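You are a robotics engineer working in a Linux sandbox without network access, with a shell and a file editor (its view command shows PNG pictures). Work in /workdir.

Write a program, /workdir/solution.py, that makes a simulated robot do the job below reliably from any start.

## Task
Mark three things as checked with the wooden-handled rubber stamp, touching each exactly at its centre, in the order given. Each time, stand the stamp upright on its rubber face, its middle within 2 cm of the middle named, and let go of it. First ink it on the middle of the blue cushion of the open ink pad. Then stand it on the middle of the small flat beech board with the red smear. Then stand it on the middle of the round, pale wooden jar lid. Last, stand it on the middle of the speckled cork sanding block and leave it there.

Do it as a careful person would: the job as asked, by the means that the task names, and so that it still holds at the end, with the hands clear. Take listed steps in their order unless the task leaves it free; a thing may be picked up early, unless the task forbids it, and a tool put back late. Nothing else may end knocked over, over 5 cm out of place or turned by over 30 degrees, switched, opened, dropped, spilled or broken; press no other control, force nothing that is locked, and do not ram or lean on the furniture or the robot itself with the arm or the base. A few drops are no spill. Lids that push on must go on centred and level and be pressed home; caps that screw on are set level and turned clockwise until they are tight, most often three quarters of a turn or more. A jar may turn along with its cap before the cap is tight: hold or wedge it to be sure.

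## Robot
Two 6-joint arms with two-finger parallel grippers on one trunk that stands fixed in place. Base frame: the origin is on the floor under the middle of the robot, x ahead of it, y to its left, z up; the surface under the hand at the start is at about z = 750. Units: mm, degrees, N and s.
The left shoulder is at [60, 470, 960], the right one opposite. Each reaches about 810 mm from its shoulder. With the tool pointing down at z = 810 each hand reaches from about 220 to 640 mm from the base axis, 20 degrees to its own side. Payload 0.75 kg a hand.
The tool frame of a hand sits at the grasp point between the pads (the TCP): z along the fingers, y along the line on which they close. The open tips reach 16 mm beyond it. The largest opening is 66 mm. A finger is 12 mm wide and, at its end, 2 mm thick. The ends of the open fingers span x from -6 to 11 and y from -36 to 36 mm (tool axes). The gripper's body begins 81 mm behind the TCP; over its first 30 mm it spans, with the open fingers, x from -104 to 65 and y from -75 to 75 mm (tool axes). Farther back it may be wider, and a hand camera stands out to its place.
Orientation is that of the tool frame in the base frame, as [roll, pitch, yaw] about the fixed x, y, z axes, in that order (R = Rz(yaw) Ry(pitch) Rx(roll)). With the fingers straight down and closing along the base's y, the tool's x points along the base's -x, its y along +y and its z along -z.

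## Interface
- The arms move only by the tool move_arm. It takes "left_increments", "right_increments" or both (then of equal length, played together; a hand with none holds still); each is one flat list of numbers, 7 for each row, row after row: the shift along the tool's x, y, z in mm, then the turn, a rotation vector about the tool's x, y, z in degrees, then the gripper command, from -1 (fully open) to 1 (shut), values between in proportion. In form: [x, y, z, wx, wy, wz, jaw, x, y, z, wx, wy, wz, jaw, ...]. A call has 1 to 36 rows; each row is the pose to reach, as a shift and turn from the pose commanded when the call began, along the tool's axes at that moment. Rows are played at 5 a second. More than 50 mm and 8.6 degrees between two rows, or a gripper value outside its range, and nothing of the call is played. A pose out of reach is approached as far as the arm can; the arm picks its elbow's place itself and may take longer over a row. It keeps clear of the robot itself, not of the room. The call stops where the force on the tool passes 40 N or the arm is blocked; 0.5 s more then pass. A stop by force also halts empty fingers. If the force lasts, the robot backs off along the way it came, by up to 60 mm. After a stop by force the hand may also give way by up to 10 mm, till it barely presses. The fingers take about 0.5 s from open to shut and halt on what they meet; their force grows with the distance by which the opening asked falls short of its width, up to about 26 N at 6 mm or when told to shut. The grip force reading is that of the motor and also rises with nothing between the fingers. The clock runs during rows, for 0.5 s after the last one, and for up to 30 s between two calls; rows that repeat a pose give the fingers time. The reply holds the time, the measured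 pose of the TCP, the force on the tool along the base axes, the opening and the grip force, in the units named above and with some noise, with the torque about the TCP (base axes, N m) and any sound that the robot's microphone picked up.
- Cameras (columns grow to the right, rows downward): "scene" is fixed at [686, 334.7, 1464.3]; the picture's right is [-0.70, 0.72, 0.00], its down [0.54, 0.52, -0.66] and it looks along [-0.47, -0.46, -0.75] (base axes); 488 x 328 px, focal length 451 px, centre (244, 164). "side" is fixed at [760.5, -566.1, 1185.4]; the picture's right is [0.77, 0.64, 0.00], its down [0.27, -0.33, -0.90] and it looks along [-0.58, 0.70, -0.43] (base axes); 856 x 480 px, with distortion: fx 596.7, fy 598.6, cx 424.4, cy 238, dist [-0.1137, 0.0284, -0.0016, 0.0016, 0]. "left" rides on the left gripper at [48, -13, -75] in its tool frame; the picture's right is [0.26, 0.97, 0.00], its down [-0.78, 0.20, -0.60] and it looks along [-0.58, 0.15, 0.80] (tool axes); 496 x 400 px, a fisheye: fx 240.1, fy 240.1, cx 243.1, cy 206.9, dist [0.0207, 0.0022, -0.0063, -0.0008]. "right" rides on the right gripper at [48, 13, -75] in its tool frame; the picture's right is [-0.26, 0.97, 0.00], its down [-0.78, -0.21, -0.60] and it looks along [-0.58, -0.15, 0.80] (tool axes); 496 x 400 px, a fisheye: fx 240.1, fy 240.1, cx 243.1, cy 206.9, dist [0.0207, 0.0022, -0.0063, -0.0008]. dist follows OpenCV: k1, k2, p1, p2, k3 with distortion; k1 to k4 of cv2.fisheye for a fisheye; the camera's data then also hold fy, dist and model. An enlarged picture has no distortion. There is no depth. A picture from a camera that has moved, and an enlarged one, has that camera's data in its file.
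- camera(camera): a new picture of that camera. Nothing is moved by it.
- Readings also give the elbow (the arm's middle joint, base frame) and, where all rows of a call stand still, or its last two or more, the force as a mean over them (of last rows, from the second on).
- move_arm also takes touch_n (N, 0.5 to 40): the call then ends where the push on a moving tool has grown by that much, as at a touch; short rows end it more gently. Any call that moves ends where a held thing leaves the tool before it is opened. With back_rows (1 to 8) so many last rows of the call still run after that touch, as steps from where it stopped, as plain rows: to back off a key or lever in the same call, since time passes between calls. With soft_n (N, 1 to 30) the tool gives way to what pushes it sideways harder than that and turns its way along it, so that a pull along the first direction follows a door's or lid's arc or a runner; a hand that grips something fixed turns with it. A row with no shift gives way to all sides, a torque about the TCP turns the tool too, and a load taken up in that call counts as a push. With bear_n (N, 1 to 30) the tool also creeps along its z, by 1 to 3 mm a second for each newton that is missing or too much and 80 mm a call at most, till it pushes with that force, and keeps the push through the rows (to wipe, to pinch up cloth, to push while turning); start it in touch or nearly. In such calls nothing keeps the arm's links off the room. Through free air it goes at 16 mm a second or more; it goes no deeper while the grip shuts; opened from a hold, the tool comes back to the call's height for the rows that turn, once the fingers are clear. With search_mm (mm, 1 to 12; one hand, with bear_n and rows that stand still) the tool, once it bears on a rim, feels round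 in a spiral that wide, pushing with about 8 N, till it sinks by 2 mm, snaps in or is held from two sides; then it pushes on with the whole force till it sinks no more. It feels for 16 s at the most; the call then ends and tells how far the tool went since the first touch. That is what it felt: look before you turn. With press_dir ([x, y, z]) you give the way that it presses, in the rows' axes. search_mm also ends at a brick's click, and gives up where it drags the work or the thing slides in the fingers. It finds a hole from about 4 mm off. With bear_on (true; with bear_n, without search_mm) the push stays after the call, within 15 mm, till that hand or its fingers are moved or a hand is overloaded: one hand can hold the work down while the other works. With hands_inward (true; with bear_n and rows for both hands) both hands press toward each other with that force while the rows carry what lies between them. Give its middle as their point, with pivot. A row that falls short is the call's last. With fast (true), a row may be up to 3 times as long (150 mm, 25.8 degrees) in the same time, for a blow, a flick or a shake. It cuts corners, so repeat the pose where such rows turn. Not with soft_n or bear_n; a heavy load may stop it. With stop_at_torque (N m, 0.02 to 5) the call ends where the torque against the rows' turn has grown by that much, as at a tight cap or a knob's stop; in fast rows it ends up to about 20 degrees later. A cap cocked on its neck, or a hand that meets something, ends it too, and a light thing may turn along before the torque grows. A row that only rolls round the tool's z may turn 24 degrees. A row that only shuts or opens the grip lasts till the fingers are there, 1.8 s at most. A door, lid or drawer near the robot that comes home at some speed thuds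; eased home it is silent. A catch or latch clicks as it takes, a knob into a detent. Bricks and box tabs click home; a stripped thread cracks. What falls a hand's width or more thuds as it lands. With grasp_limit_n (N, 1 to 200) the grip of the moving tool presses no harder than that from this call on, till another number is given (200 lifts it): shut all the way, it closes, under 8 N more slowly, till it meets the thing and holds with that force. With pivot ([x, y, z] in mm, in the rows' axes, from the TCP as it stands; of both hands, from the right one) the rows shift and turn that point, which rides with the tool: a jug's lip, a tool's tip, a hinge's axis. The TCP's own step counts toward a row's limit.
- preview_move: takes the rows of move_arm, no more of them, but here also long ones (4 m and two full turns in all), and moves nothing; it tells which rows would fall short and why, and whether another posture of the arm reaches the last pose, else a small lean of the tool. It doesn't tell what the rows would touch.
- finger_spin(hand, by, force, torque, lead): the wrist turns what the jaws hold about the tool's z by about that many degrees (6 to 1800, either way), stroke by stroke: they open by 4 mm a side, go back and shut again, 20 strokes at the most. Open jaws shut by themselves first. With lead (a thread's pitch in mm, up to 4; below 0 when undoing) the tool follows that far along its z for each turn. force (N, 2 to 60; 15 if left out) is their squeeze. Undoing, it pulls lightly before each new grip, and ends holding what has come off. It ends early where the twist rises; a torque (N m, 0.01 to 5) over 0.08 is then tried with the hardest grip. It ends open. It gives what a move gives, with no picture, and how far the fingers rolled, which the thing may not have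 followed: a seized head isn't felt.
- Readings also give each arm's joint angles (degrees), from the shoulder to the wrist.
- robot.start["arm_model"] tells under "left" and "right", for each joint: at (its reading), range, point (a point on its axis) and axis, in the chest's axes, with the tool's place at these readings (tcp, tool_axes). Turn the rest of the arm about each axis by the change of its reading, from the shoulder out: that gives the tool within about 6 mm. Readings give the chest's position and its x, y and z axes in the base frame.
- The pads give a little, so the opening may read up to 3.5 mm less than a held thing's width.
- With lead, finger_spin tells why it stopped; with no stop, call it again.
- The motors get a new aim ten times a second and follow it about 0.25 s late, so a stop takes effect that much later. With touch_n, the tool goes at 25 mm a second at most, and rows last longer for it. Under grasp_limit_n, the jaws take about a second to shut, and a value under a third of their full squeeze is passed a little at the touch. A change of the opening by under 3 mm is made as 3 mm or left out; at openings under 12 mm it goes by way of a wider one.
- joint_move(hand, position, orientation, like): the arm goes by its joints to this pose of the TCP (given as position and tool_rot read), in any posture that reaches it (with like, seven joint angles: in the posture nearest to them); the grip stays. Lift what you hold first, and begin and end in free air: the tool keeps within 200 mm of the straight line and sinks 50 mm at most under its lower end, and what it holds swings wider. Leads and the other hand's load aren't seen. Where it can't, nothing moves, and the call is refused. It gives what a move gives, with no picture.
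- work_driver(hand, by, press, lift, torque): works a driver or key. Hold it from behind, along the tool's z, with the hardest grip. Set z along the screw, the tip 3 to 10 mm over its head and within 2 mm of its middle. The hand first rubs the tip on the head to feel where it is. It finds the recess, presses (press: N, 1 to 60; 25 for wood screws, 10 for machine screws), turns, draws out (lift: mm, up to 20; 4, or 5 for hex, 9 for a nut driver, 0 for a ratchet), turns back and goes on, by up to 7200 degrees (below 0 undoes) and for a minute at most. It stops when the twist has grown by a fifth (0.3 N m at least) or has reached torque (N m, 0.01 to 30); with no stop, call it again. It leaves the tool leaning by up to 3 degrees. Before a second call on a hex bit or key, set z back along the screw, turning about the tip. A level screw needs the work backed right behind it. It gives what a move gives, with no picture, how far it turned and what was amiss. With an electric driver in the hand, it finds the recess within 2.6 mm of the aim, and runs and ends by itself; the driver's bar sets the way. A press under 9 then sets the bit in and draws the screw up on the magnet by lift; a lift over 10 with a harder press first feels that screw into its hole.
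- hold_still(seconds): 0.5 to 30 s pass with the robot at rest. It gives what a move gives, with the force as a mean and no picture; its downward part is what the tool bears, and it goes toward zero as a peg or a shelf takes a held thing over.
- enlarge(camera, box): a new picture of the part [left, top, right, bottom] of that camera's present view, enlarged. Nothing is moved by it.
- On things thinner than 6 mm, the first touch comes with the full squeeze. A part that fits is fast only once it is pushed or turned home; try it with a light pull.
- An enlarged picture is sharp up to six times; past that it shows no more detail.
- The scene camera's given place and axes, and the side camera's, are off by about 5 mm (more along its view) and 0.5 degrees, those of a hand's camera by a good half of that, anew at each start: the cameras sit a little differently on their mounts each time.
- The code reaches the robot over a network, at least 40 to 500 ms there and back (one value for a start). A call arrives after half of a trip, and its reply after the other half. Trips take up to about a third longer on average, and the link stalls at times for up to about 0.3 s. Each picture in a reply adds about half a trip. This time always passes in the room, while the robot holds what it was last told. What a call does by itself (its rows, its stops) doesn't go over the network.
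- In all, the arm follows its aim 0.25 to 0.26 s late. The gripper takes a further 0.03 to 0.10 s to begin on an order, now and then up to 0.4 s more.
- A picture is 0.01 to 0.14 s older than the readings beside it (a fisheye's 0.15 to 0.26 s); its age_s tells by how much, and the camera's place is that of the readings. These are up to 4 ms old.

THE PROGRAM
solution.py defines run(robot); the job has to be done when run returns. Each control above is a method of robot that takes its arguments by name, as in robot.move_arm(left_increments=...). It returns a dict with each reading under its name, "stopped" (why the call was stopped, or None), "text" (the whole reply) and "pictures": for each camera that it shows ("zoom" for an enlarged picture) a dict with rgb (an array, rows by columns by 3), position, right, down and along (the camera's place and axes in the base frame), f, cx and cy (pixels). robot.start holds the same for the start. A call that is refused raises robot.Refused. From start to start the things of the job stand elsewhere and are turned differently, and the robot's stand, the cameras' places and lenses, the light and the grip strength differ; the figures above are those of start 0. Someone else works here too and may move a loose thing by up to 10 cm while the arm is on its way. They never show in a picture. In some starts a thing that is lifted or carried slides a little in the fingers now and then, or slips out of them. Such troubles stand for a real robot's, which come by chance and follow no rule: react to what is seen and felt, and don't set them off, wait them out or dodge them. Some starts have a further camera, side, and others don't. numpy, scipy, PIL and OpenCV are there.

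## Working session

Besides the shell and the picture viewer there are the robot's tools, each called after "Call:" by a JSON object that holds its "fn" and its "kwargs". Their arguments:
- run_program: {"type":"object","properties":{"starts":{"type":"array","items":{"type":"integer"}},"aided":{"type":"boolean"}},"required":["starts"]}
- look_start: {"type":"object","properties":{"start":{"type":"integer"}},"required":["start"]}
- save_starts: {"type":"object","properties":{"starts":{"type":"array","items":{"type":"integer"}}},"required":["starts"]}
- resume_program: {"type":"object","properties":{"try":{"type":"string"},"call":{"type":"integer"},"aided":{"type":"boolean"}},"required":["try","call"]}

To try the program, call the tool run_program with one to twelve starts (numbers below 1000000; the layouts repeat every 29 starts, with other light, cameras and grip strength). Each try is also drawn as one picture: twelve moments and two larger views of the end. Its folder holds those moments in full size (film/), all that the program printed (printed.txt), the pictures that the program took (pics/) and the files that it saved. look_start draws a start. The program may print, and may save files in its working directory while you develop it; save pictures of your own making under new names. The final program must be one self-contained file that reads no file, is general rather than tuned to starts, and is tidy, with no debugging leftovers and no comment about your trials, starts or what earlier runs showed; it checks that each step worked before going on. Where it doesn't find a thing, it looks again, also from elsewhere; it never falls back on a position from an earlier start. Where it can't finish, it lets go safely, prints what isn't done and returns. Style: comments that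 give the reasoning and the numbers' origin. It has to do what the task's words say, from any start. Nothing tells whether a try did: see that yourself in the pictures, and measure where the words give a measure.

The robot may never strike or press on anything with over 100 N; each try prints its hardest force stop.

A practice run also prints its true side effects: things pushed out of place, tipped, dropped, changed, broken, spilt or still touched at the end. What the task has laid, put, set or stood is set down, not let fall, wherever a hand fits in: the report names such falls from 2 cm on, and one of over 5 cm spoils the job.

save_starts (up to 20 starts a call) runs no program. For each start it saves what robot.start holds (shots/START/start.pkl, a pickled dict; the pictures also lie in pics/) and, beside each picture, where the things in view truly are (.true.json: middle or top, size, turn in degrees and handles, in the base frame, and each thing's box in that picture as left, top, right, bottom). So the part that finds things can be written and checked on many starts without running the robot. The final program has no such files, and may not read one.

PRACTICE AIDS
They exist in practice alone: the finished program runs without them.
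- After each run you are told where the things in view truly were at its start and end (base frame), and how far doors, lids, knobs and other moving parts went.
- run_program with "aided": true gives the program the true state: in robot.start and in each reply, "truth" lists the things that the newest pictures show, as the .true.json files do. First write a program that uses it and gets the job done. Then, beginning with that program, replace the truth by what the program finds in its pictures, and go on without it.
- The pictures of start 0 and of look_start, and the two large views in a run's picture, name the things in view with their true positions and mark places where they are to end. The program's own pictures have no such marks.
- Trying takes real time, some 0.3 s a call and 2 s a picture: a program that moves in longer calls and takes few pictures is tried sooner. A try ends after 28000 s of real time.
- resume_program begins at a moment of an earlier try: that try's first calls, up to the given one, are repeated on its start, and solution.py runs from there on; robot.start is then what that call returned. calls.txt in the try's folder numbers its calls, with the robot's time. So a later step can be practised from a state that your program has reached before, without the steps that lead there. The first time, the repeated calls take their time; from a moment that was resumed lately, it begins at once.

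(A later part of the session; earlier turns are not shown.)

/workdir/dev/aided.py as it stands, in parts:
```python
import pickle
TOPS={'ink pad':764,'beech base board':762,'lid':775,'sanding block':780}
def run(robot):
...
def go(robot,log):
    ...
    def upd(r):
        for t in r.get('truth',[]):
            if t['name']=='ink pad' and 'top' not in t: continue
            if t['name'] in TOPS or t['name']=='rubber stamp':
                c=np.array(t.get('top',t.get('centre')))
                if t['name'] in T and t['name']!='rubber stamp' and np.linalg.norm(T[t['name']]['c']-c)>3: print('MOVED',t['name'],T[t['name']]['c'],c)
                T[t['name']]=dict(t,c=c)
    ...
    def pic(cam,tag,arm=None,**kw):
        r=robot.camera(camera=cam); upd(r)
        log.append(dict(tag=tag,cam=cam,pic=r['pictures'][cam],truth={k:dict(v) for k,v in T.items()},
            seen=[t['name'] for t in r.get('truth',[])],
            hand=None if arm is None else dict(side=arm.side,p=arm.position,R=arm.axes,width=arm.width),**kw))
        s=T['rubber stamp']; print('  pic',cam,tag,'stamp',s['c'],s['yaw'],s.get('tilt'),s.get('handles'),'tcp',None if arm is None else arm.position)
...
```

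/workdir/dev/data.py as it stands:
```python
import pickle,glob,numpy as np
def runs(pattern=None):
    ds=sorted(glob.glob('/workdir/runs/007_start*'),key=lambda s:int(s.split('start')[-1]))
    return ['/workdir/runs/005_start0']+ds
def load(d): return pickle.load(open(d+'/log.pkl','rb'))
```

View /workdir/dev/v.png

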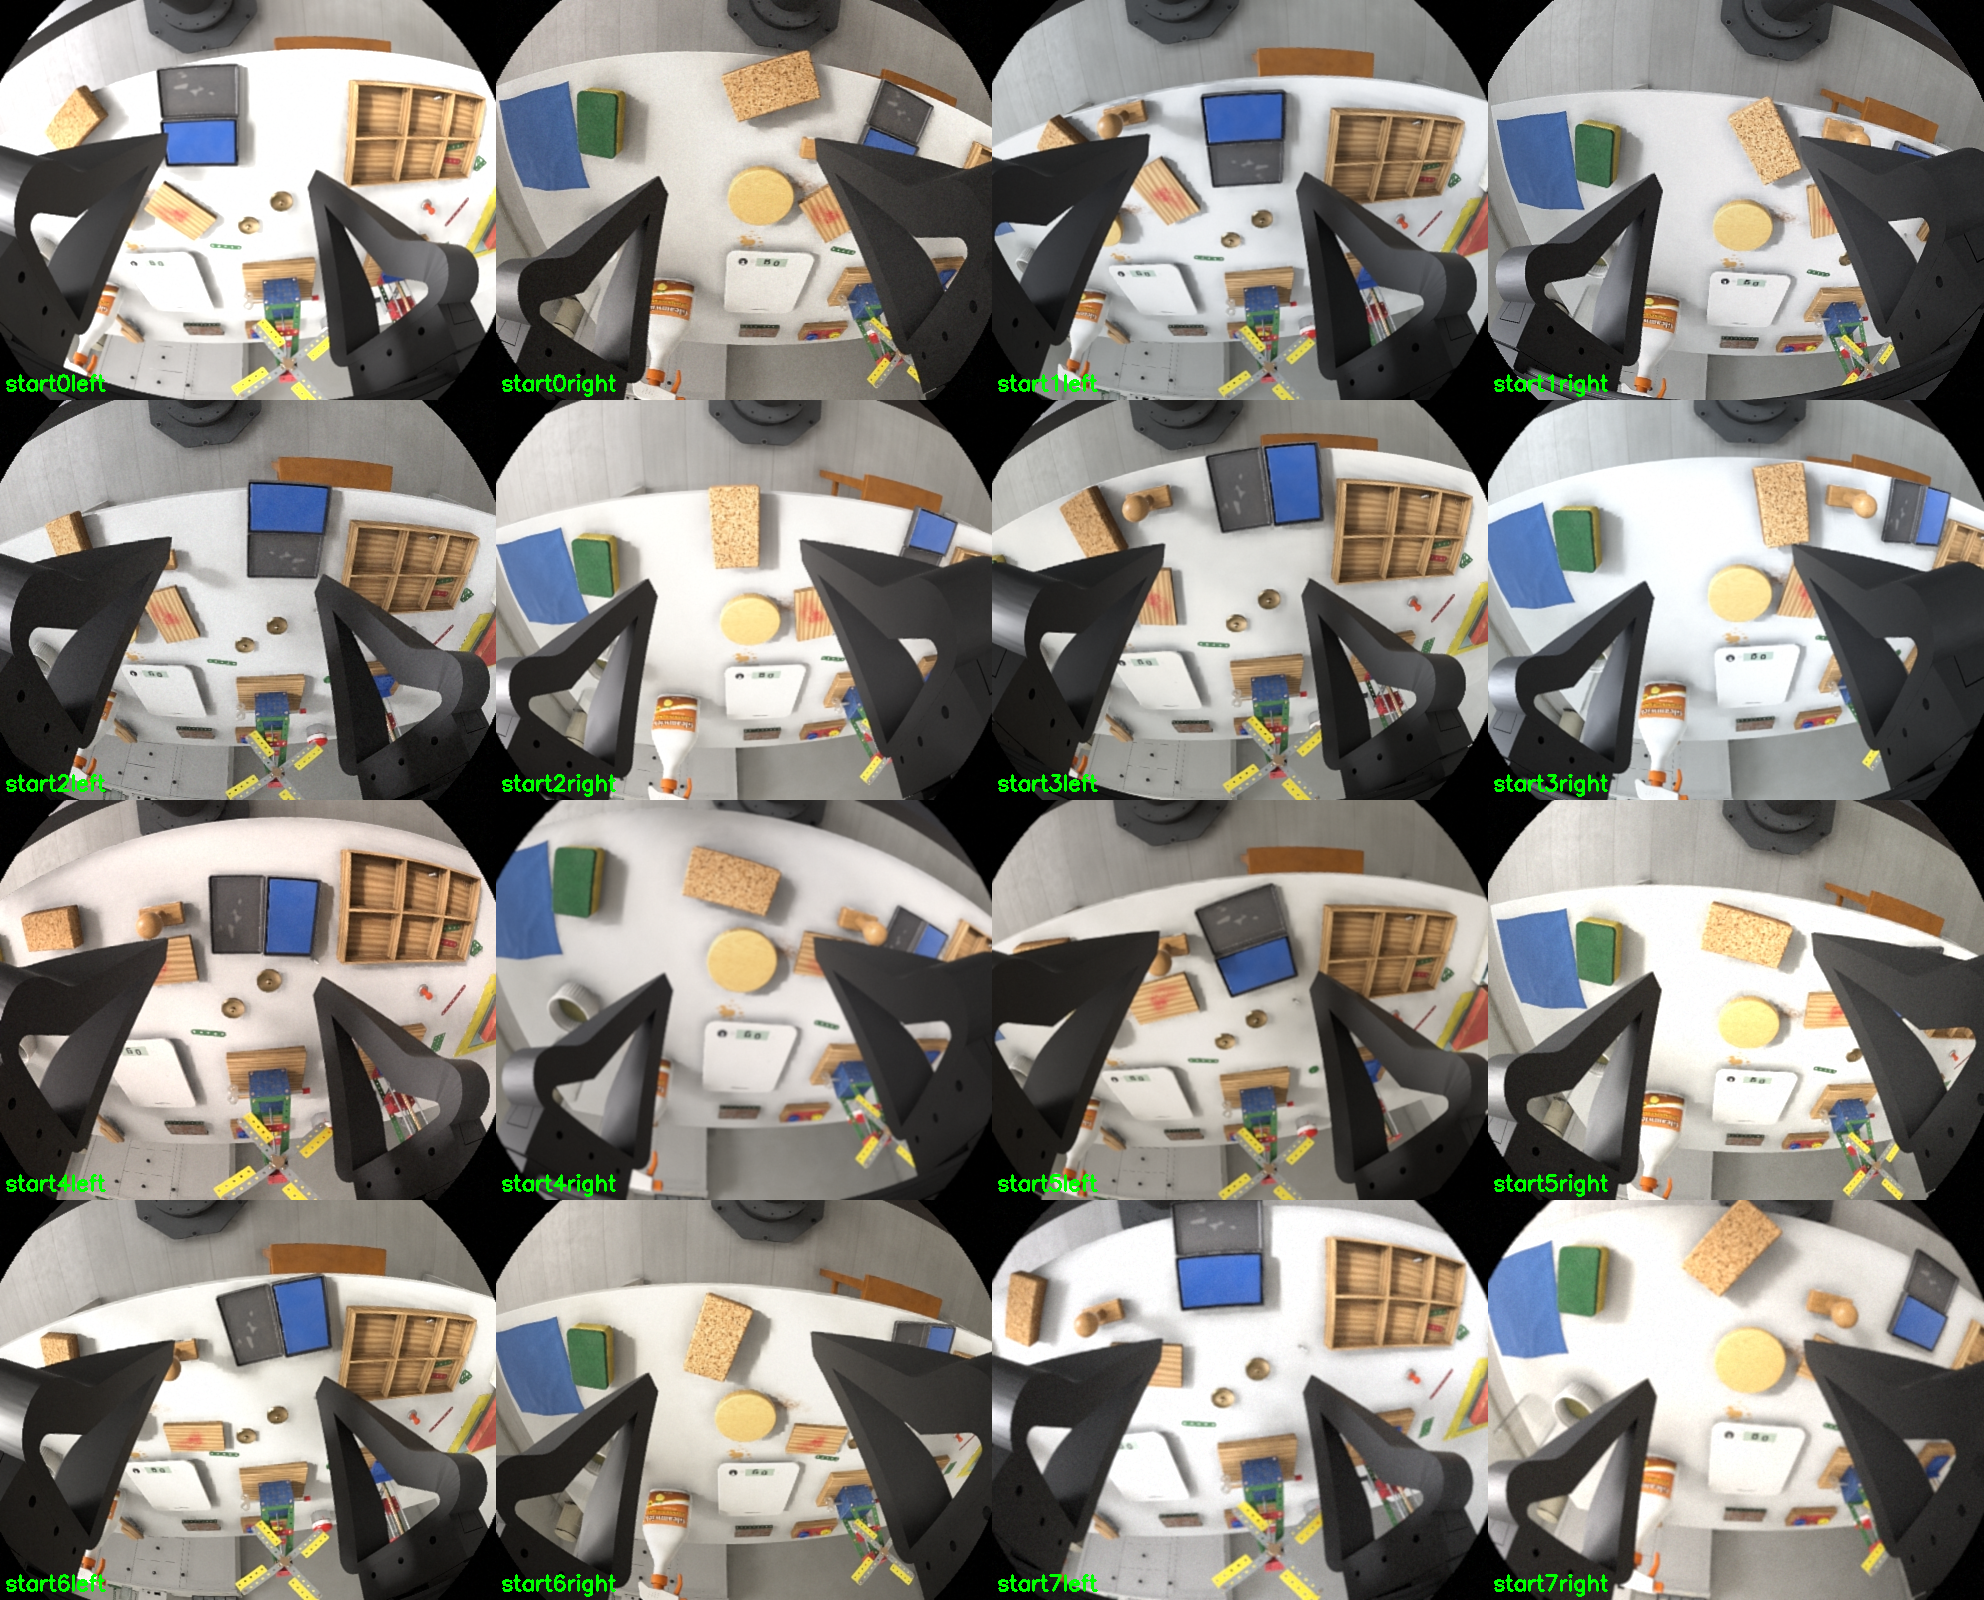

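```bash
cd /workdir; python3 - <<'EOF'
import sys; sys.path.insert(0,'dev')
from data import *
import cv2
acc={}
for d in runs():
    for e in load(d):
        if e['cam'] in('left','right'):
            k=(e['cam'],'open' if e['hand']['width']>50 else 'shut')
            g=e['pic']['rgb'].max(2)
            acc.setdefault(k,[]).append((g<np.percentile(g,90)*0.45))
def proj(pic,P):
    A=np.array([pic['right'],pic['down'],pic['along']]); q=(P-pic['position'])@A.T
    r=np.hypot(q[:,0],q[:,1]); th=np.arctan2(r,q[:,2]); k=pic['dist']; t2=th*th
    s=th*(1+t2*(k[0]+t2*(k[1]+t2*(k[2]+t2*k[3]))))/r
    return np.c_[pic['f']*s*q[:,0]+pic['cx'],pic['fy']*s*q[:,1]+pic['cy']]
ims=[]
log=load(runs()[3])
for k,v in sorted(acc.items()):
    m=(np.mean(v,0)*255).astype(np.uint8); im=cv2.cvtColor(cv2.resize(m,None,fx=2,fy=2),cv2.COLOR_GRAY2BGR)
    e=[e for e in log if e['cam']==k[0] and (e['hand']['width']>50)==(k[1]=='open')][0]
    h=e['hand']; w=h['width']/2
    for s in(-1,1):
        tip=[(x,s*(w+y),16) for x,y in((-6,0),(7,0),(7,3),(-6,3))]
        mid=[(x,s*(w+y),-40) for x,y in((-22,0),(22,0),(22,25),(-22,25))]
        root=[(x,s*(w+y),-70) for x,y in((-30,0),(30,0),(30,45),(-30,45))]
        for a,b in list(zip(tip,mid))+list(zip(mid,root))+[(r[i],r[(i+1)%4]) for r in(tip,mid,root) for i in range(4)]:
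            P=np.linspace(a,b,20)@h['R'].T+h['p']
            cv2.polylines(im,[(proj(e['pic'],P)*2).astype(np.int32)],False,(0,0,255),1)
    ims.append(im)
cv2.imwrite('dev/v.png',np.vstack([np.hstack(ims[:2]),np.hstack(ims[2:])]))
EOF
```

```text
(no output)
```

View /workdir/dev/v.png

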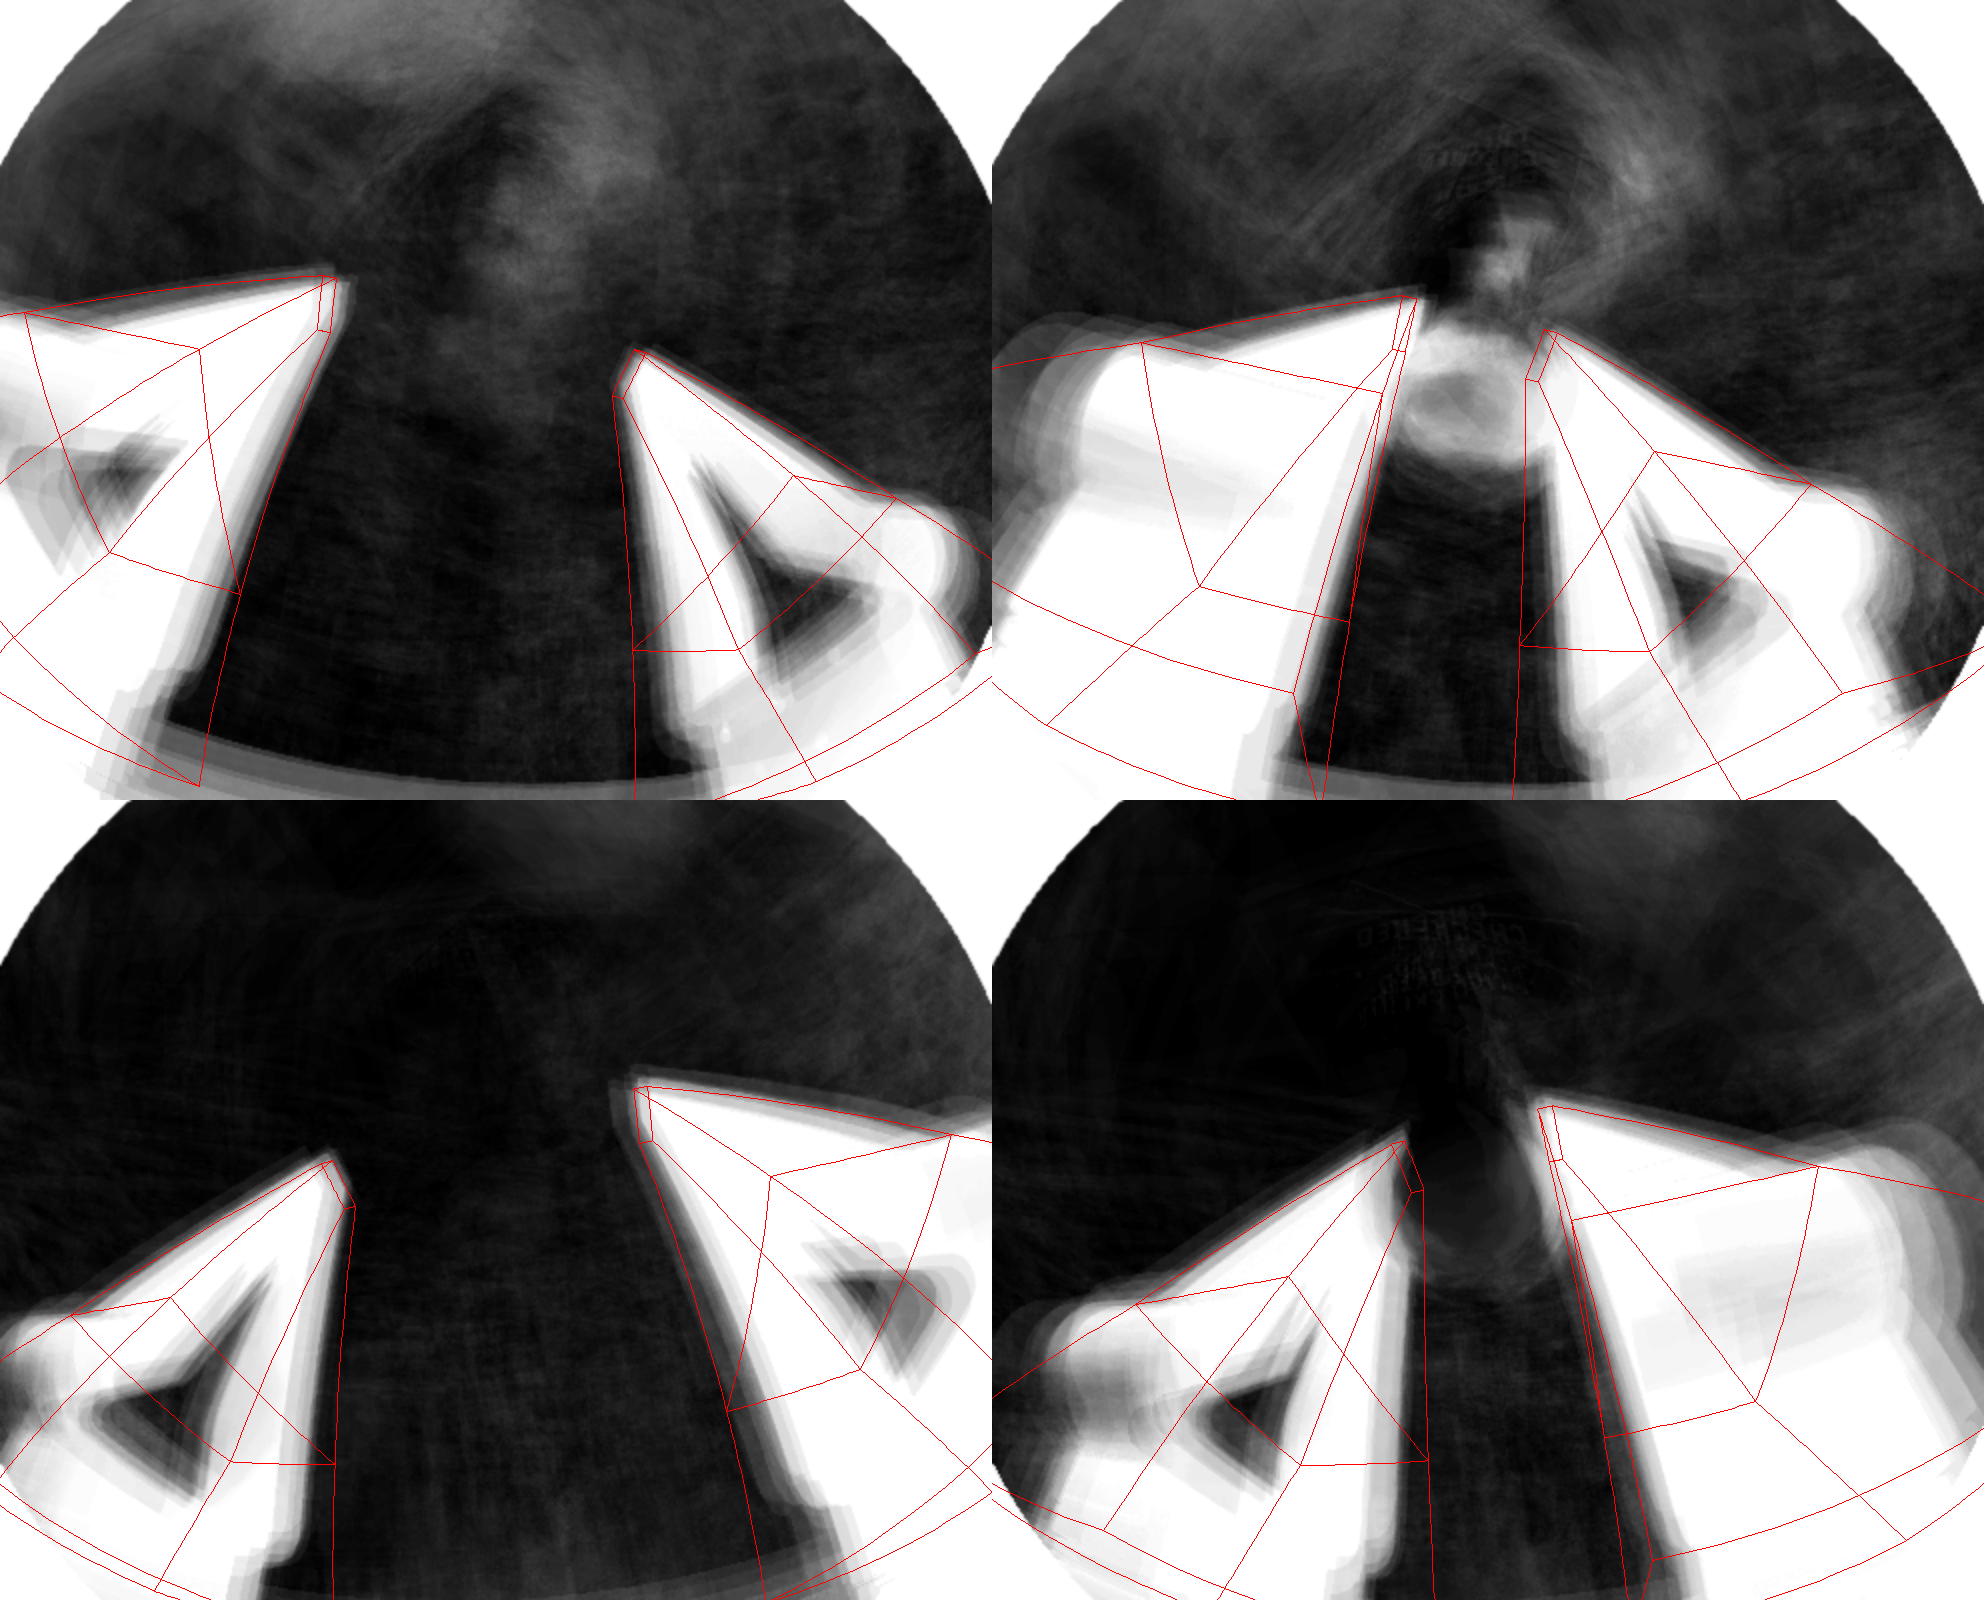

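```bash
cd /workdir; cat > dev/vision.py <<'EOF'
import cv2
import numpy as np
from scipy.spatial.transform import Rotation as Rot

UP = np.array([0.0, 0.0, 1.0])
TABLE = 750.0


def unit(v):
    return v / np.maximum(np.linalg.norm(v, axis=-1, keepdims=True), 1e-9)


def ramp(value, zero, one):
    return np.clip((value - zero) / (one - zero), 0.0, 1.0)


def turn(vector):
    return Rot.from_rotvec(vector, degrees=True).as_matrix()


def slab(length, width, low, high):
    corners = np.array([[1, 1], [-1, 1], [-1, -1], [1, -1]]) * [length / 2, width / 2]
    return np.array([[[x, y, z] for x, y in corners] for z in (low, high)])


def lathe(profile, sides):
    angles = np.arange(sides) * 2 * np.pi / sides
    return np.array([[[r * np.cos(a), r * np.sin(a), z] for a in angles] for z, r in profile])


class Shape:
    def __init__(self, name, parts, height, yaw_step, colour="wood", balls=()):
        self.name, self.parts, self.height, self.yaw_step, self.colour = name, parts, height, yaw_step, colour
        self.balls = np.array(balls, float).reshape(-1, 2)
        pieces = []
        for rings in parts:
            around, rise = np.roll(rings, -1, axis=1) - rings, rings[1:] - rings[:-1]
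            sides = unit(np.cross(around[:-1], rise))
            cap = np.broadcast_to(UP, sides[:1].shape)
            faces = np.concatenate([-cap, sides, cap])
            for edges in (rings, around, faces[:-1], faces[1:]), (rings[:-1], rise, np.roll(sides, 1, axis=1), sides):
                for begin, run, one, other in zip(*(e.reshape(-1, 3) for e in edges)):
                    count = int(np.ceil(np.linalg.norm(run) / 7))
                    pieces += [(begin + run * (i + 0.5) / count, run / count, one, other) for i in range(count)]
        self.edges = np.array(pieces).transpose(1, 0, 2)

    def outline(self, eye):
        points, runs, one, other = self.edges
        sight = unit(points - eye)
        rim = (sight * one).sum(1) * (sight * other).sum(1) < 0
        points, across = points[rim], np.cross(sight[rim], runs[rim])
        normals = unit(across) * np.sign((across * (one + other)[rim]).sum(1))[:, None]
        keep = np.linalg.norm(across, axis=1) > 0.7
        beside = points + 1.5 * normals - eye
        for z, radius in self.balls:
            depth = unit(beside) @ (z * UP - eye)
            keep &= (((z * UP - eye) ** 2).sum() - depth ** 2 > radius ** 2) | (depth > np.linalg.norm(beside, axis=1))
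        return points[keep], normals[keep], np.linalg.norm(across[keep], axis=1)


KNOB = 61.0
HANDLE = [(18, 8.5), (26, 7), (34, 7), (44, 10), (53, 14), (60, 15.5), (67, 14), (73, 9.5), (77, 3)]
STAMP = Shape("stamp", [slab(62, 28, 3.5 - KNOB, 18 - KNOB), lathe([(z - KNOB, r) for z, r in HANDLE], 16)], KNOB, 15,
              balls=[(z - KNOB, r) for z, r in ((24, 7), (31, 7), (38, 7.5), (45, 9.5), (53, 13), (61, 15.5))])
CUSHION = Shape("blue cushion", [slab(96, 58, -0.5, 0)], 14, 10, colour="blue")
BOARD = Shape("beech board", [slab(110, 70, -12, 0)], 12, 10)
LID = Shape("jar lid", [lathe([(-25, 47), (-15, 50), (0, 50)], 48)], 25, 180)
BLOCK = Shape("cork block", [slab(110, 62, -30, 0)], 30, 10)


class Thing:
    def __init__(self, shape, position, axes, slack=(0.5, 0.3)):
        self.shape, self.position, self.axes, self.slack = shape, np.array(position, float), axes, slack
        self.score = self.seen = 0.0

    @property
    def yaw(self):
        return np.degrees(np.arctan2(self.axes[1, 0], self.axes[0, 0]))

    def outline(self, view):
        points, normals, lengths = self.shape.outline((view.eye - self.position) @ self.axes)
        return points @ self.axes.T + self.position, normals @ self.axes.T, lengths


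class View:
    def __init__(self, picture, hand=None):
        self.picture = picture
        self.given = np.array(picture["position"]), np.array([picture[k] for k in ("right", "down", "along")])
        self.eye, self.axes = self.given
        self.pivot = self.eye if hand is None else hand[0]
        self.doubt = np.array([0.5, 0.5, 5.0] if hand is None else [3.0, 3.0, 5.0])
        self.error = np.zeros(3)
        rgb = cv2.GaussianBlur(picture["rgb"].astype(np.float32), (0, 0), 0.8)
        high, low = rgb.max(axis=2), rgb.min(axis=2)
        grey = rgb[(high > 70) & (high < 250) & (low > 0.82 * high)]
        if len(grey) > 500:
            white = np.median(grey / grey.mean(axis=1, keepdims=True), axis=0)
            rgb = np.where((low > 245)[..., None], rgb, rgb / white)
        red, green, blue = cv2.split(rgb)
        warm = (red - blue) / (red + blue + 20)
        yellow = (2 * green - red - blue) / (red + green + blue + 30)
        self.light = np.log(rgb.mean(axis=2) + 15)
        self.warm, self.yellow = warm, yellow
        self.maps = {"wood": ramp(warm, 0.06, 0.2), "blue": ramp(-warm, 0.12, 0.35)}
        self.features = cv2.merge([self.light / 0.2, warm / 0.1, yellow / 0.05])
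        self.open = np.ones(warm.shape, np.uint8)
        if picture.get("model") == "fisheye":
            rows, columns = np.indices(warm.shape)
            self.open[np.hypot(columns - picture["cx"], rows - picture["cy"]) > picture["f"]] = 0
        if hand is not None:
            position, axes, width = hand
            for side in (-1, 1):
                rings = np.array([[(x, side * (width / 2 + y), z) for x in xs for y in (0, thick)]
                                  for z, xs, thick in ((16, (-6, 7), 3), (-40, (-20, 24), 27), (-70, (-25, 32), 45))])
                for a, b in zip(rings, rings[1:]):
                    self.open &= 1 - self.cover(np.linspace(a, b, 5) @ axes.T + position, 5)

    def correct(self, error):
        self.error = np.array(error, float)
        tilt = turn([error[0], error[1], 0])
        self.eye = self.pivot + tilt @ (self.given[0] - self.pivot) + error[2] * UP
        self.axes = self.given[1] @ tilt.T

    def project(self, points):
        p = self.picture
        x, y, z = np.moveaxis((points - self.eye) @ self.axes.T, -1, 0)
        if p.get("model") == "fisheye":
            radius = np.hypot(x, y) + 1e-9
            angle = np.arctan2(radius, z)
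            scale = angle * np.polyval([*p["dist"][::-1], 1], np.minimum(angle * angle, 2)) / radius
        else:
            scale = 1 / np.maximum(z, 1)
            if "dist" in p:
                scale = scale * np.polyval([p["dist"][1], p["dist"][0], 1], np.minimum((x * x + y * y) * scale ** 2, 1))
        return np.stack([p["cx"] + p["f"] * x * scale, p["cy"] + p.get("fy", p["f"]) * y * scale], axis=-1)

    def cover(self, points, margin):
        mask = np.zeros_like(self.open)
        hull = cv2.convexHull(np.clip(self.project(points.reshape(-1, 3)), -5000, 5000).astype(np.int32))
        cv2.fillConvexPoly(mask, hull, 1)
        cv2.polylines(mask, [hull], True, 1, 2 * margin)
        return mask

    def clear_of(self, stamp):
        mask = self.open.copy()
        if stamp is not None:
            for part in stamp.shape.parts:
                mask &= 1 - self.cover(part @ stamp.axes.T + stamp.position, 4)
        return mask


def sample(image, pixels):
    flat = np.ascontiguousarray(pixels.reshape(-1, pixels.shape[-2], 2), np.float32)
    how = cv2.INTER_NEAREST if image.dtype == np.uint8 else cv2.INTER_LINEAR
    return cv2.remap(image, flat, None, how).reshape(pixels.shape[:-1] + image.shape[2:])


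def evidence(view, shape, mask, inner, outer):
    colour = view.maps[shape.colour]
    inside, outside = sample(colour, inner), sample(colour, outer)
    step = np.maximum(inside - outside, 0)
    if shape is STAMP:
        change = np.linalg.norm(sample(view.features, inner) - sample(view.features, outer), axis=-1)
        step = np.maximum(step, 0.8 * inside * ramp(change, 0.25, 1.25))
    return step, sample(mask, inner) * sample(mask, outer)


def grade(view, shape, mask, points, normals, lengths, reach):
    step, seen = evidence(view, shape, mask, view.project(points - reach * normals), view.project(points + reach * normals))
    weights = lengths / lengths.sum()
    share = seen @ weights
    return (step * seen) @ weights / np.maximum(share, 0.45), share


def search(view, shape, mask, low, high, rest, count=4):
    height, tilt = rest
    pitch, tile, reach = (3.0, 12, 3.0) if shape is STAMP else (5.0, 10, 5.0)
    grid = np.stack(np.meshgrid(np.arange(low[0], high[0] + 1, pitch), np.arange(low[1], high[1] + 1, pitch), [height], indexing="ij"), -1)[:, :, 0]
    pixels = view.project(grid)
    coloured = sample(cv2.blur(view.maps[shape.colour], (7, 7)), pixels) > 0.5
    likely = coloured | (sample(view.open - mask, pixels) > 0)
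    scores, yaws = np.zeros(likely.shape), np.zeros(likely.shape)
    for i in range(0, grid.shape[0], tile):
        for j in range(0, grid.shape[1], tile):
            rows, columns = np.nonzero(likely[i:i + tile, j:j + tile])
            if len(rows):
                at = rows + i, columns + j
                middle = grid[at].mean(axis=0)
                for yaw in np.arange(0, 180 if tilt[2, 2] > 0.9 else 360, shape.yaw_step):
                    points, normals, lengths = Thing(shape, middle, turn(yaw * UP) @ tilt).outline(view)
                    score, _ = grade(view, shape, mask, points + (grid[at] - middle)[:, None], normals, lengths, reach)
                    yaws[at] = np.where(score > scores[at], yaw, yaws[at])
                    scores[at] = np.maximum(score, scores[at])
    found = []
    while len(found) < count and scores.max() > 0.3:
        at = np.unravel_index(scores.argmax(), scores.shape)
        found.append(Thing(shape, grid[at], turn(yaws[at] * UP) @ tilt))
        found[-1].score = scores[at]
        scores[np.linalg.norm(grid - grid[at], axis=2) < 4 * pitch] = 0
    return found


def fit(view, things, mask=None, spans=(9, 7, 5, 4, 3, 2.5, 2, 2)):
    first = [(t.position, t.axes) for t in things]
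    stamp = next((t for t in things if t.shape is STAMP), None)
    prior = view.error.copy()
    state = np.zeros(3 + 6 * len(things))
    doubt = np.concatenate([view.doubt] + [[30, 30, t.slack[0], t.slack[1], t.slack[1], 20] for t in things])
    for span in spans:
        normal, right = np.diag(doubt ** -2.0), -state / doubt ** 2
        for k, thing in enumerate(things):
            points, normals, lengths = thing.outline(view)
            offsets = np.linspace(-span, span, 25)
            reach = max(1.0, 1.5 * np.linalg.norm(thing.position - view.eye) / view.picture["f"])
            line = points[:, None] + offsets[:, None] * normals[:, None]
            clear = view.open if thing is stamp else view.clear_of(stamp) if mask is None else mask
            step, seen = evidence(view, thing.shape, clear, view.project(line - reach * normals[:, None]), view.project(line + reach * normals[:, None]))
            pull = (step * seen) ** 3 * np.exp(-0.5 * (offsets / span) ** 2)
            pull = pull * (np.abs(offsets - offsets[pull.argmax(axis=1), None]) <= 1.5 * reach)
            miss = pull @ offsets / (pull.sum(axis=1) + 1e-9)
            weights = lengths / 7 * (step * seen).max(axis=1) * seen[:, 12] / (1 + (2 * miss / span) ** 2) ** 2 / 1.5 ** 2
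            slopes = np.zeros((len(points), len(state)))
            slopes[:, :2] = -np.radians(np.cross(points - view.pivot, normals))[:, :2]
            slopes[:, 2] = -normals[:, 2]
            slopes[:, 3 + 6 * k:9 + 6 * k] = np.c_[normals, np.radians(np.cross(points - thing.position, normals))]
            normal += slopes.T @ (weights[:, None] * slopes)
            right += slopes.T @ (weights * miss)
        state += np.linalg.solve(normal, right)
        view.correct(prior + state[:3])
        for thing, (position, axes), change in zip(things, first, state[3:].reshape(-1, 6)):
            thing.position, thing.axes = position + change[:3], turn(change[3:]) @ axes
    for thing in things:
        reach = max(1.5, 2 * np.linalg.norm(thing.position - view.eye) / view.picture["f"])
        points, normals, lengths = thing.outline(view)
        clear = view.open if thing is stamp else view.clear_of(stamp) if mask is None else mask
        score, seen = grade(view, thing.shape, clear, points[None], normals, lengths, reach)
        thing.score, thing.seen = score[0], seen[0]
    return np.sqrt(np.diag(np.linalg.inv(normal)))
EOF
cat > dev/ev.py <<'EOF'
import sys; sys.path.insert(0,'/workdir/dev')
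from data import *
from vision import *
import time
np.set_printoptions(precision=1,suppress=True,linewidth=200)
SH={'ink pad':CUSHION,'beech base board':BOARD,'lid':LID,'sanding block':BLOCK,'rubber stamp':STAMP}
def mkview(e):
    h=e['hand']
    return View(e['pic'],None if h is None else (h['p'],h['R'],h['width']))
def true(e,name):
    t=e['truth'][name]; s=SH[name]
    if s is STAMP: return Thing(s,t['handles'][0],turn(t['yaw']*UP))
    return Thing(s,[*t['c'][:2],TABLE+s.height],turn(t['yaw']*UP))
def draw(im,view,thing,col=(0,255,0),k=1):
    p,n,l=thing.outline(view)
    for q in view.project(p): cv2.circle(im,tuple(int(round(v)) for v in np.clip((q+0.5)*k-0.5,-1e4,1e4)),1,col,-1)
def canvas(view,k=1):
    im=view.picture['rgb'][:,:,::-1].copy()
    return cv2.resize(im,None,fx=k,fy=k,interpolation=cv2.INTER_CUBIC) if k!=1 else im
def text(im,s,row=0):
    cv2.putText(im,s,(5,im.shape[0]-8-18*row),0,0.55,(0,0,0),3); cv2.putText(im,s,(5,im.shape[0]-8-18*row),0,0.55,(0,255,255),1)
def sheet(ims,n=4,out='/workdir/dev/v.png'):
    ims=list(ims); h=max(i.shape[0] for i in ims); w=max(i.shape[1] for i in ims)
    ims=[cv2.copyMakeBorder(i,0,h-i.shape[0],0,w-i.shape[1],0) for i in ims]
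    while len(ims)%n: ims.append(ims[0]*0)
    cv2.imwrite(out,np.vstack([np.hstack(ims[i:i+n]) for i in range(0,len(ims),n)]))
EOF
cat > dev/t1.py <<'EOF'
from ev import *
ims=[]
for d in runs()[:4]:
    for e in load(d):
        if e['tag']=='survey':
            v=mkview(e); im=canvas(v); out=[]; t0=time.time()
            for name,s in SH.items():
                c=search(v,s,v.open,(220,-380),(680,380),(TABLE+s.height,np.eye(3)))
                res=[]
                for t in c:
                    v.correct([0,0,0]); s0=t.score; fit(v,[t]); res.append((t.score,s0,t,v.error))
                res.sort(key=lambda r:-r[0])
                tt=true(e,name)
                out.append(s.name[:5]+' '+' '.join('%.2f/%.2f@%d'%(r[0],r[1],np.linalg.norm(r[2].position-tt.position)) for r in res[:3]))
                if res and res[0][0]>0.5:
                    v.correct(res[0][3]); draw(im,v,res[0][2])
                v.correct([0,0,0])
            print(d[-7:],e['cam'],'%.1fs'%(time.time()-t0),' | '.join(out))
            ims.append(cv2.resize(im,None,fx=496/im.shape[1],fy=496/im.shape[1]))
sheet(ims)
EOF
cd dev; python3 t1.py
```

```text
_start0 left 1.4s blue  0.99/0.81@22 0.67/0.43@27 0.56/0.56@20 | beech 0.96/0.90@29 0.81/0.91@237 0.70/0.66@27 | jar l 0.42/0.48@134 0.36/0.42@154 0.33/0.40@151 | cork  0.95/0.92@29 0.93/0.59@275 0.64/0.65@47 | stamp 0.56/0.57@337 0.54/0.54@337 0.53/0.56@342
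_start0 right 1.2s blue  0.63/0.37@7 | beech 0.95/0.97@6 0.67/0.85@232 0.61/0.61@27 | jar l 0.93/0.94@8 0.37/0.45@137 0.34/0.42@154 | cork  0.99/0.90@8 0.78/0.72@243 0.66/0.68@212 | stamp 0.64/0.63@110 0.58/0.52@134 0.52/0.58@82
_start0 scene 0.8s blue  0.65/0.78@12 0.39/0.35@25 0.31/0.44@20 | beech 0.96/0.94@225 0.87/0.91@4 0.56/0.65@27 | jar l 0.71/0.72@4 0.36/0.37@157 0.35/0.40@184 | cork  0.99/0.92@15 0.74/0.68@251 0.74/0.85@249 | stamp 0.87/0.86@4 0.59/0.53@10 0.59/0.54@183
_start0 side 1.8s blue  0.42/0.47@10 | beech 0.93/0.93@6 0.61/0.68@235 0.61/0.65@239 | jar l 0.71/0.86@14 0.29/0.44@181 0.28/0.41@113 | cork  0.93/0.94@14 0.48/0.53@472 0.46/0.54@449 | stamp 0.86/0.87@2 0.85/0.58@1 0.59/0.60@322
_start1 left 1.5s blue  0.95/0.85@32 0.38/0.38@26 0.37/0.42@38 | beech 0.98/0.96@20 0.64/0.59@30 0.60/0.62@33 | jar l 0.45/0.47@171 0.44/0.53@126 0.30/0.42@149 | cork  0.93/0.83@151 0.60/0.57@133 0.54/0.55@159 | stamp 0.89/0.87@23 0.62/0.58@31 0.58/0.62@132
_start1 right 1.1s blue   | beech 0.66/0.62@16 0.64/0.65@180 0.55/0.76@166 | jar l 0.95/0.96@20 0.36/0.43@227 0.26/0.34@200 | cork  0.96/0.88@23 0.66/0.66@228 0.57/0.58@197 | stamp 0.74/0.49@13 0.62/0.57@46 0.55/0.54@8
_start1 scene 1.1s blue  0.93/0.84@13 0.93/0.39@15 0.92/0.39@10 | beech 0.83/0.79@194 0.65/0.57@31 0.56/0.53@317 | jar l 0.76/0.64@48 0.41/0.37@137 0.40/0.43@452 | cork  0.96/0.76@53 0.56/0.56@451 0.55/0.54@464 | stamp 0.62/0.54@340 0.57/0.52@389 0.53/0.56@381
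_start1 side 1.4s blue  0.50/0.65@8 | beech 0.96/0.97@32 0.71/0.76@269 0.71/0.73@275 | jar l 0.94/0.94@60 0.39/0.60@141 0.39/0.62@446 | cork  0.91/0.86@47 0.74/0.75@427 0.71/0.76@435 | stamp 0.74/0.72@22 0.54/0.66@359 0.52/0.68@353
_start2 left 1.2s blue  0.85/0.76@14 0.39/0.40@33 0.38/0.41@24 | beech 0.99/0.97@10 0.80/0.75@204 0.72/0.68@237 | jar l 0.45/0.55@172 0.45/0.46@170 0.43/0.54@108 | cork  0.85/0.82@208 0.81/0.69@19 0.68/0.64@31 | stamp 0.59/0.57@306 0.57/0.57@139 0.57/0.61@245
_start2 right 1.1s blue  0.84/0.81@28 0.59/0.63@47 0.48/0.52@17 | beech 0.93/0.87@6 0.70/0.71@22 0.57/0.47@29 | jar l 0.86/0.90@20 0.58/0.67@120 0.42/0.46@97 | cork  0.90/0.85@18 0.68/0.68@185 0.67/0.70@212 | stamp 0.61/0.61@134 0.58/0.56@62 0.56/0.55@85
_start2 scene 1.7s blue  0.92/0.38@14 0.91/0.39@17 0.91/0.81@16 | beech 0.96/0.93@18 0.77/0.90@193 0.68/0.69@354 | jar l 0.97/0.95@20 0.45/0.49@122 0.35/0.38@420 | cork  0.99/0.88@18 0.98/0.52@15 0.68/0.67@219 | stamp 0.87/0.75@12 0.65/0.68@165 0.64/0.56@63
_start2 side 1.8s blue  0.56/0.62@7 0.34/0.38@12 0.31/0.38@17 | beech 0.99/0.98@10 0.63/0.66@251 0.62/0.67@229 | jar l 0.87/0.99@18 0.38/0.53@128 0.35/0.48@99 | cork  0.98/0.97@16 0.66/0.68@211 0.65/0.82@365 | stamp 0.90/0.90@12 0.67/0.62@16 0.59/0.62@353
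_start3 left 1.4s blue  0.99/0.80@24 0.48/0.44@32 0.48/0.45@29 | beech 0.97/0.98@16 0.97/0.99@141 0.79/0.79@29 | jar l 0.49/0.62@99 0.47/0.56@136 0.39/0.46@121 | cork  0.99/0.97@26 0.80/0.88@145 0.73/0.80@158 | stamp 0.81/0.82@4 0.58/0.56@292 0.53/0.57@162
_start3 right 1.3s blue  0.82/0.75@39 0.81/0.57@40 0.64/0.56@30 | beech 0.80/0.76@11 0.80/0.62@14 0.78/0.53@242 | jar l 0.89/0.83@22 0.43/0.47@417 0.36/0.43@96 | cork  0.94/0.86@12 0.56/0.52@32 0.51/0.50@40 | stamp 0.81/0.74@27 0.59/0.60@160 0.58/0.54@132
_start3 scene 1.1s blue  0.78/0.35@17 0.77/0.72@16 0.77/0.34@13 | beech 0.96/0.85@41 0.87/0.79@154 0.86/0.46@156 | jar l 0.92/0.67@63 0.58/0.50@99 0.47/0.43@157 | cork  0.87/0.69@51 0.58/0.52@152 0.57/0.53@166 | stamp 0.79/0.66@10 0.78/0.47@14 0.66/0.48@340
_start3 side 1.4s blue  0.58/0.82@8 0.36/0.48@19 0.36/0.38@30 | beech 0.73/0.72@25 0.64/0.69@336 0.62/0.71@319 | jar l 0.73/0.64@51 0.42/0.54@158 0.33/0.53@455 | cork  0.92/0.86@43 0.61/0.70@397 0.54/0.70@390 | stamp 0.67/0.66@6 0.67/0.58@7 0.54/0.59@334
```

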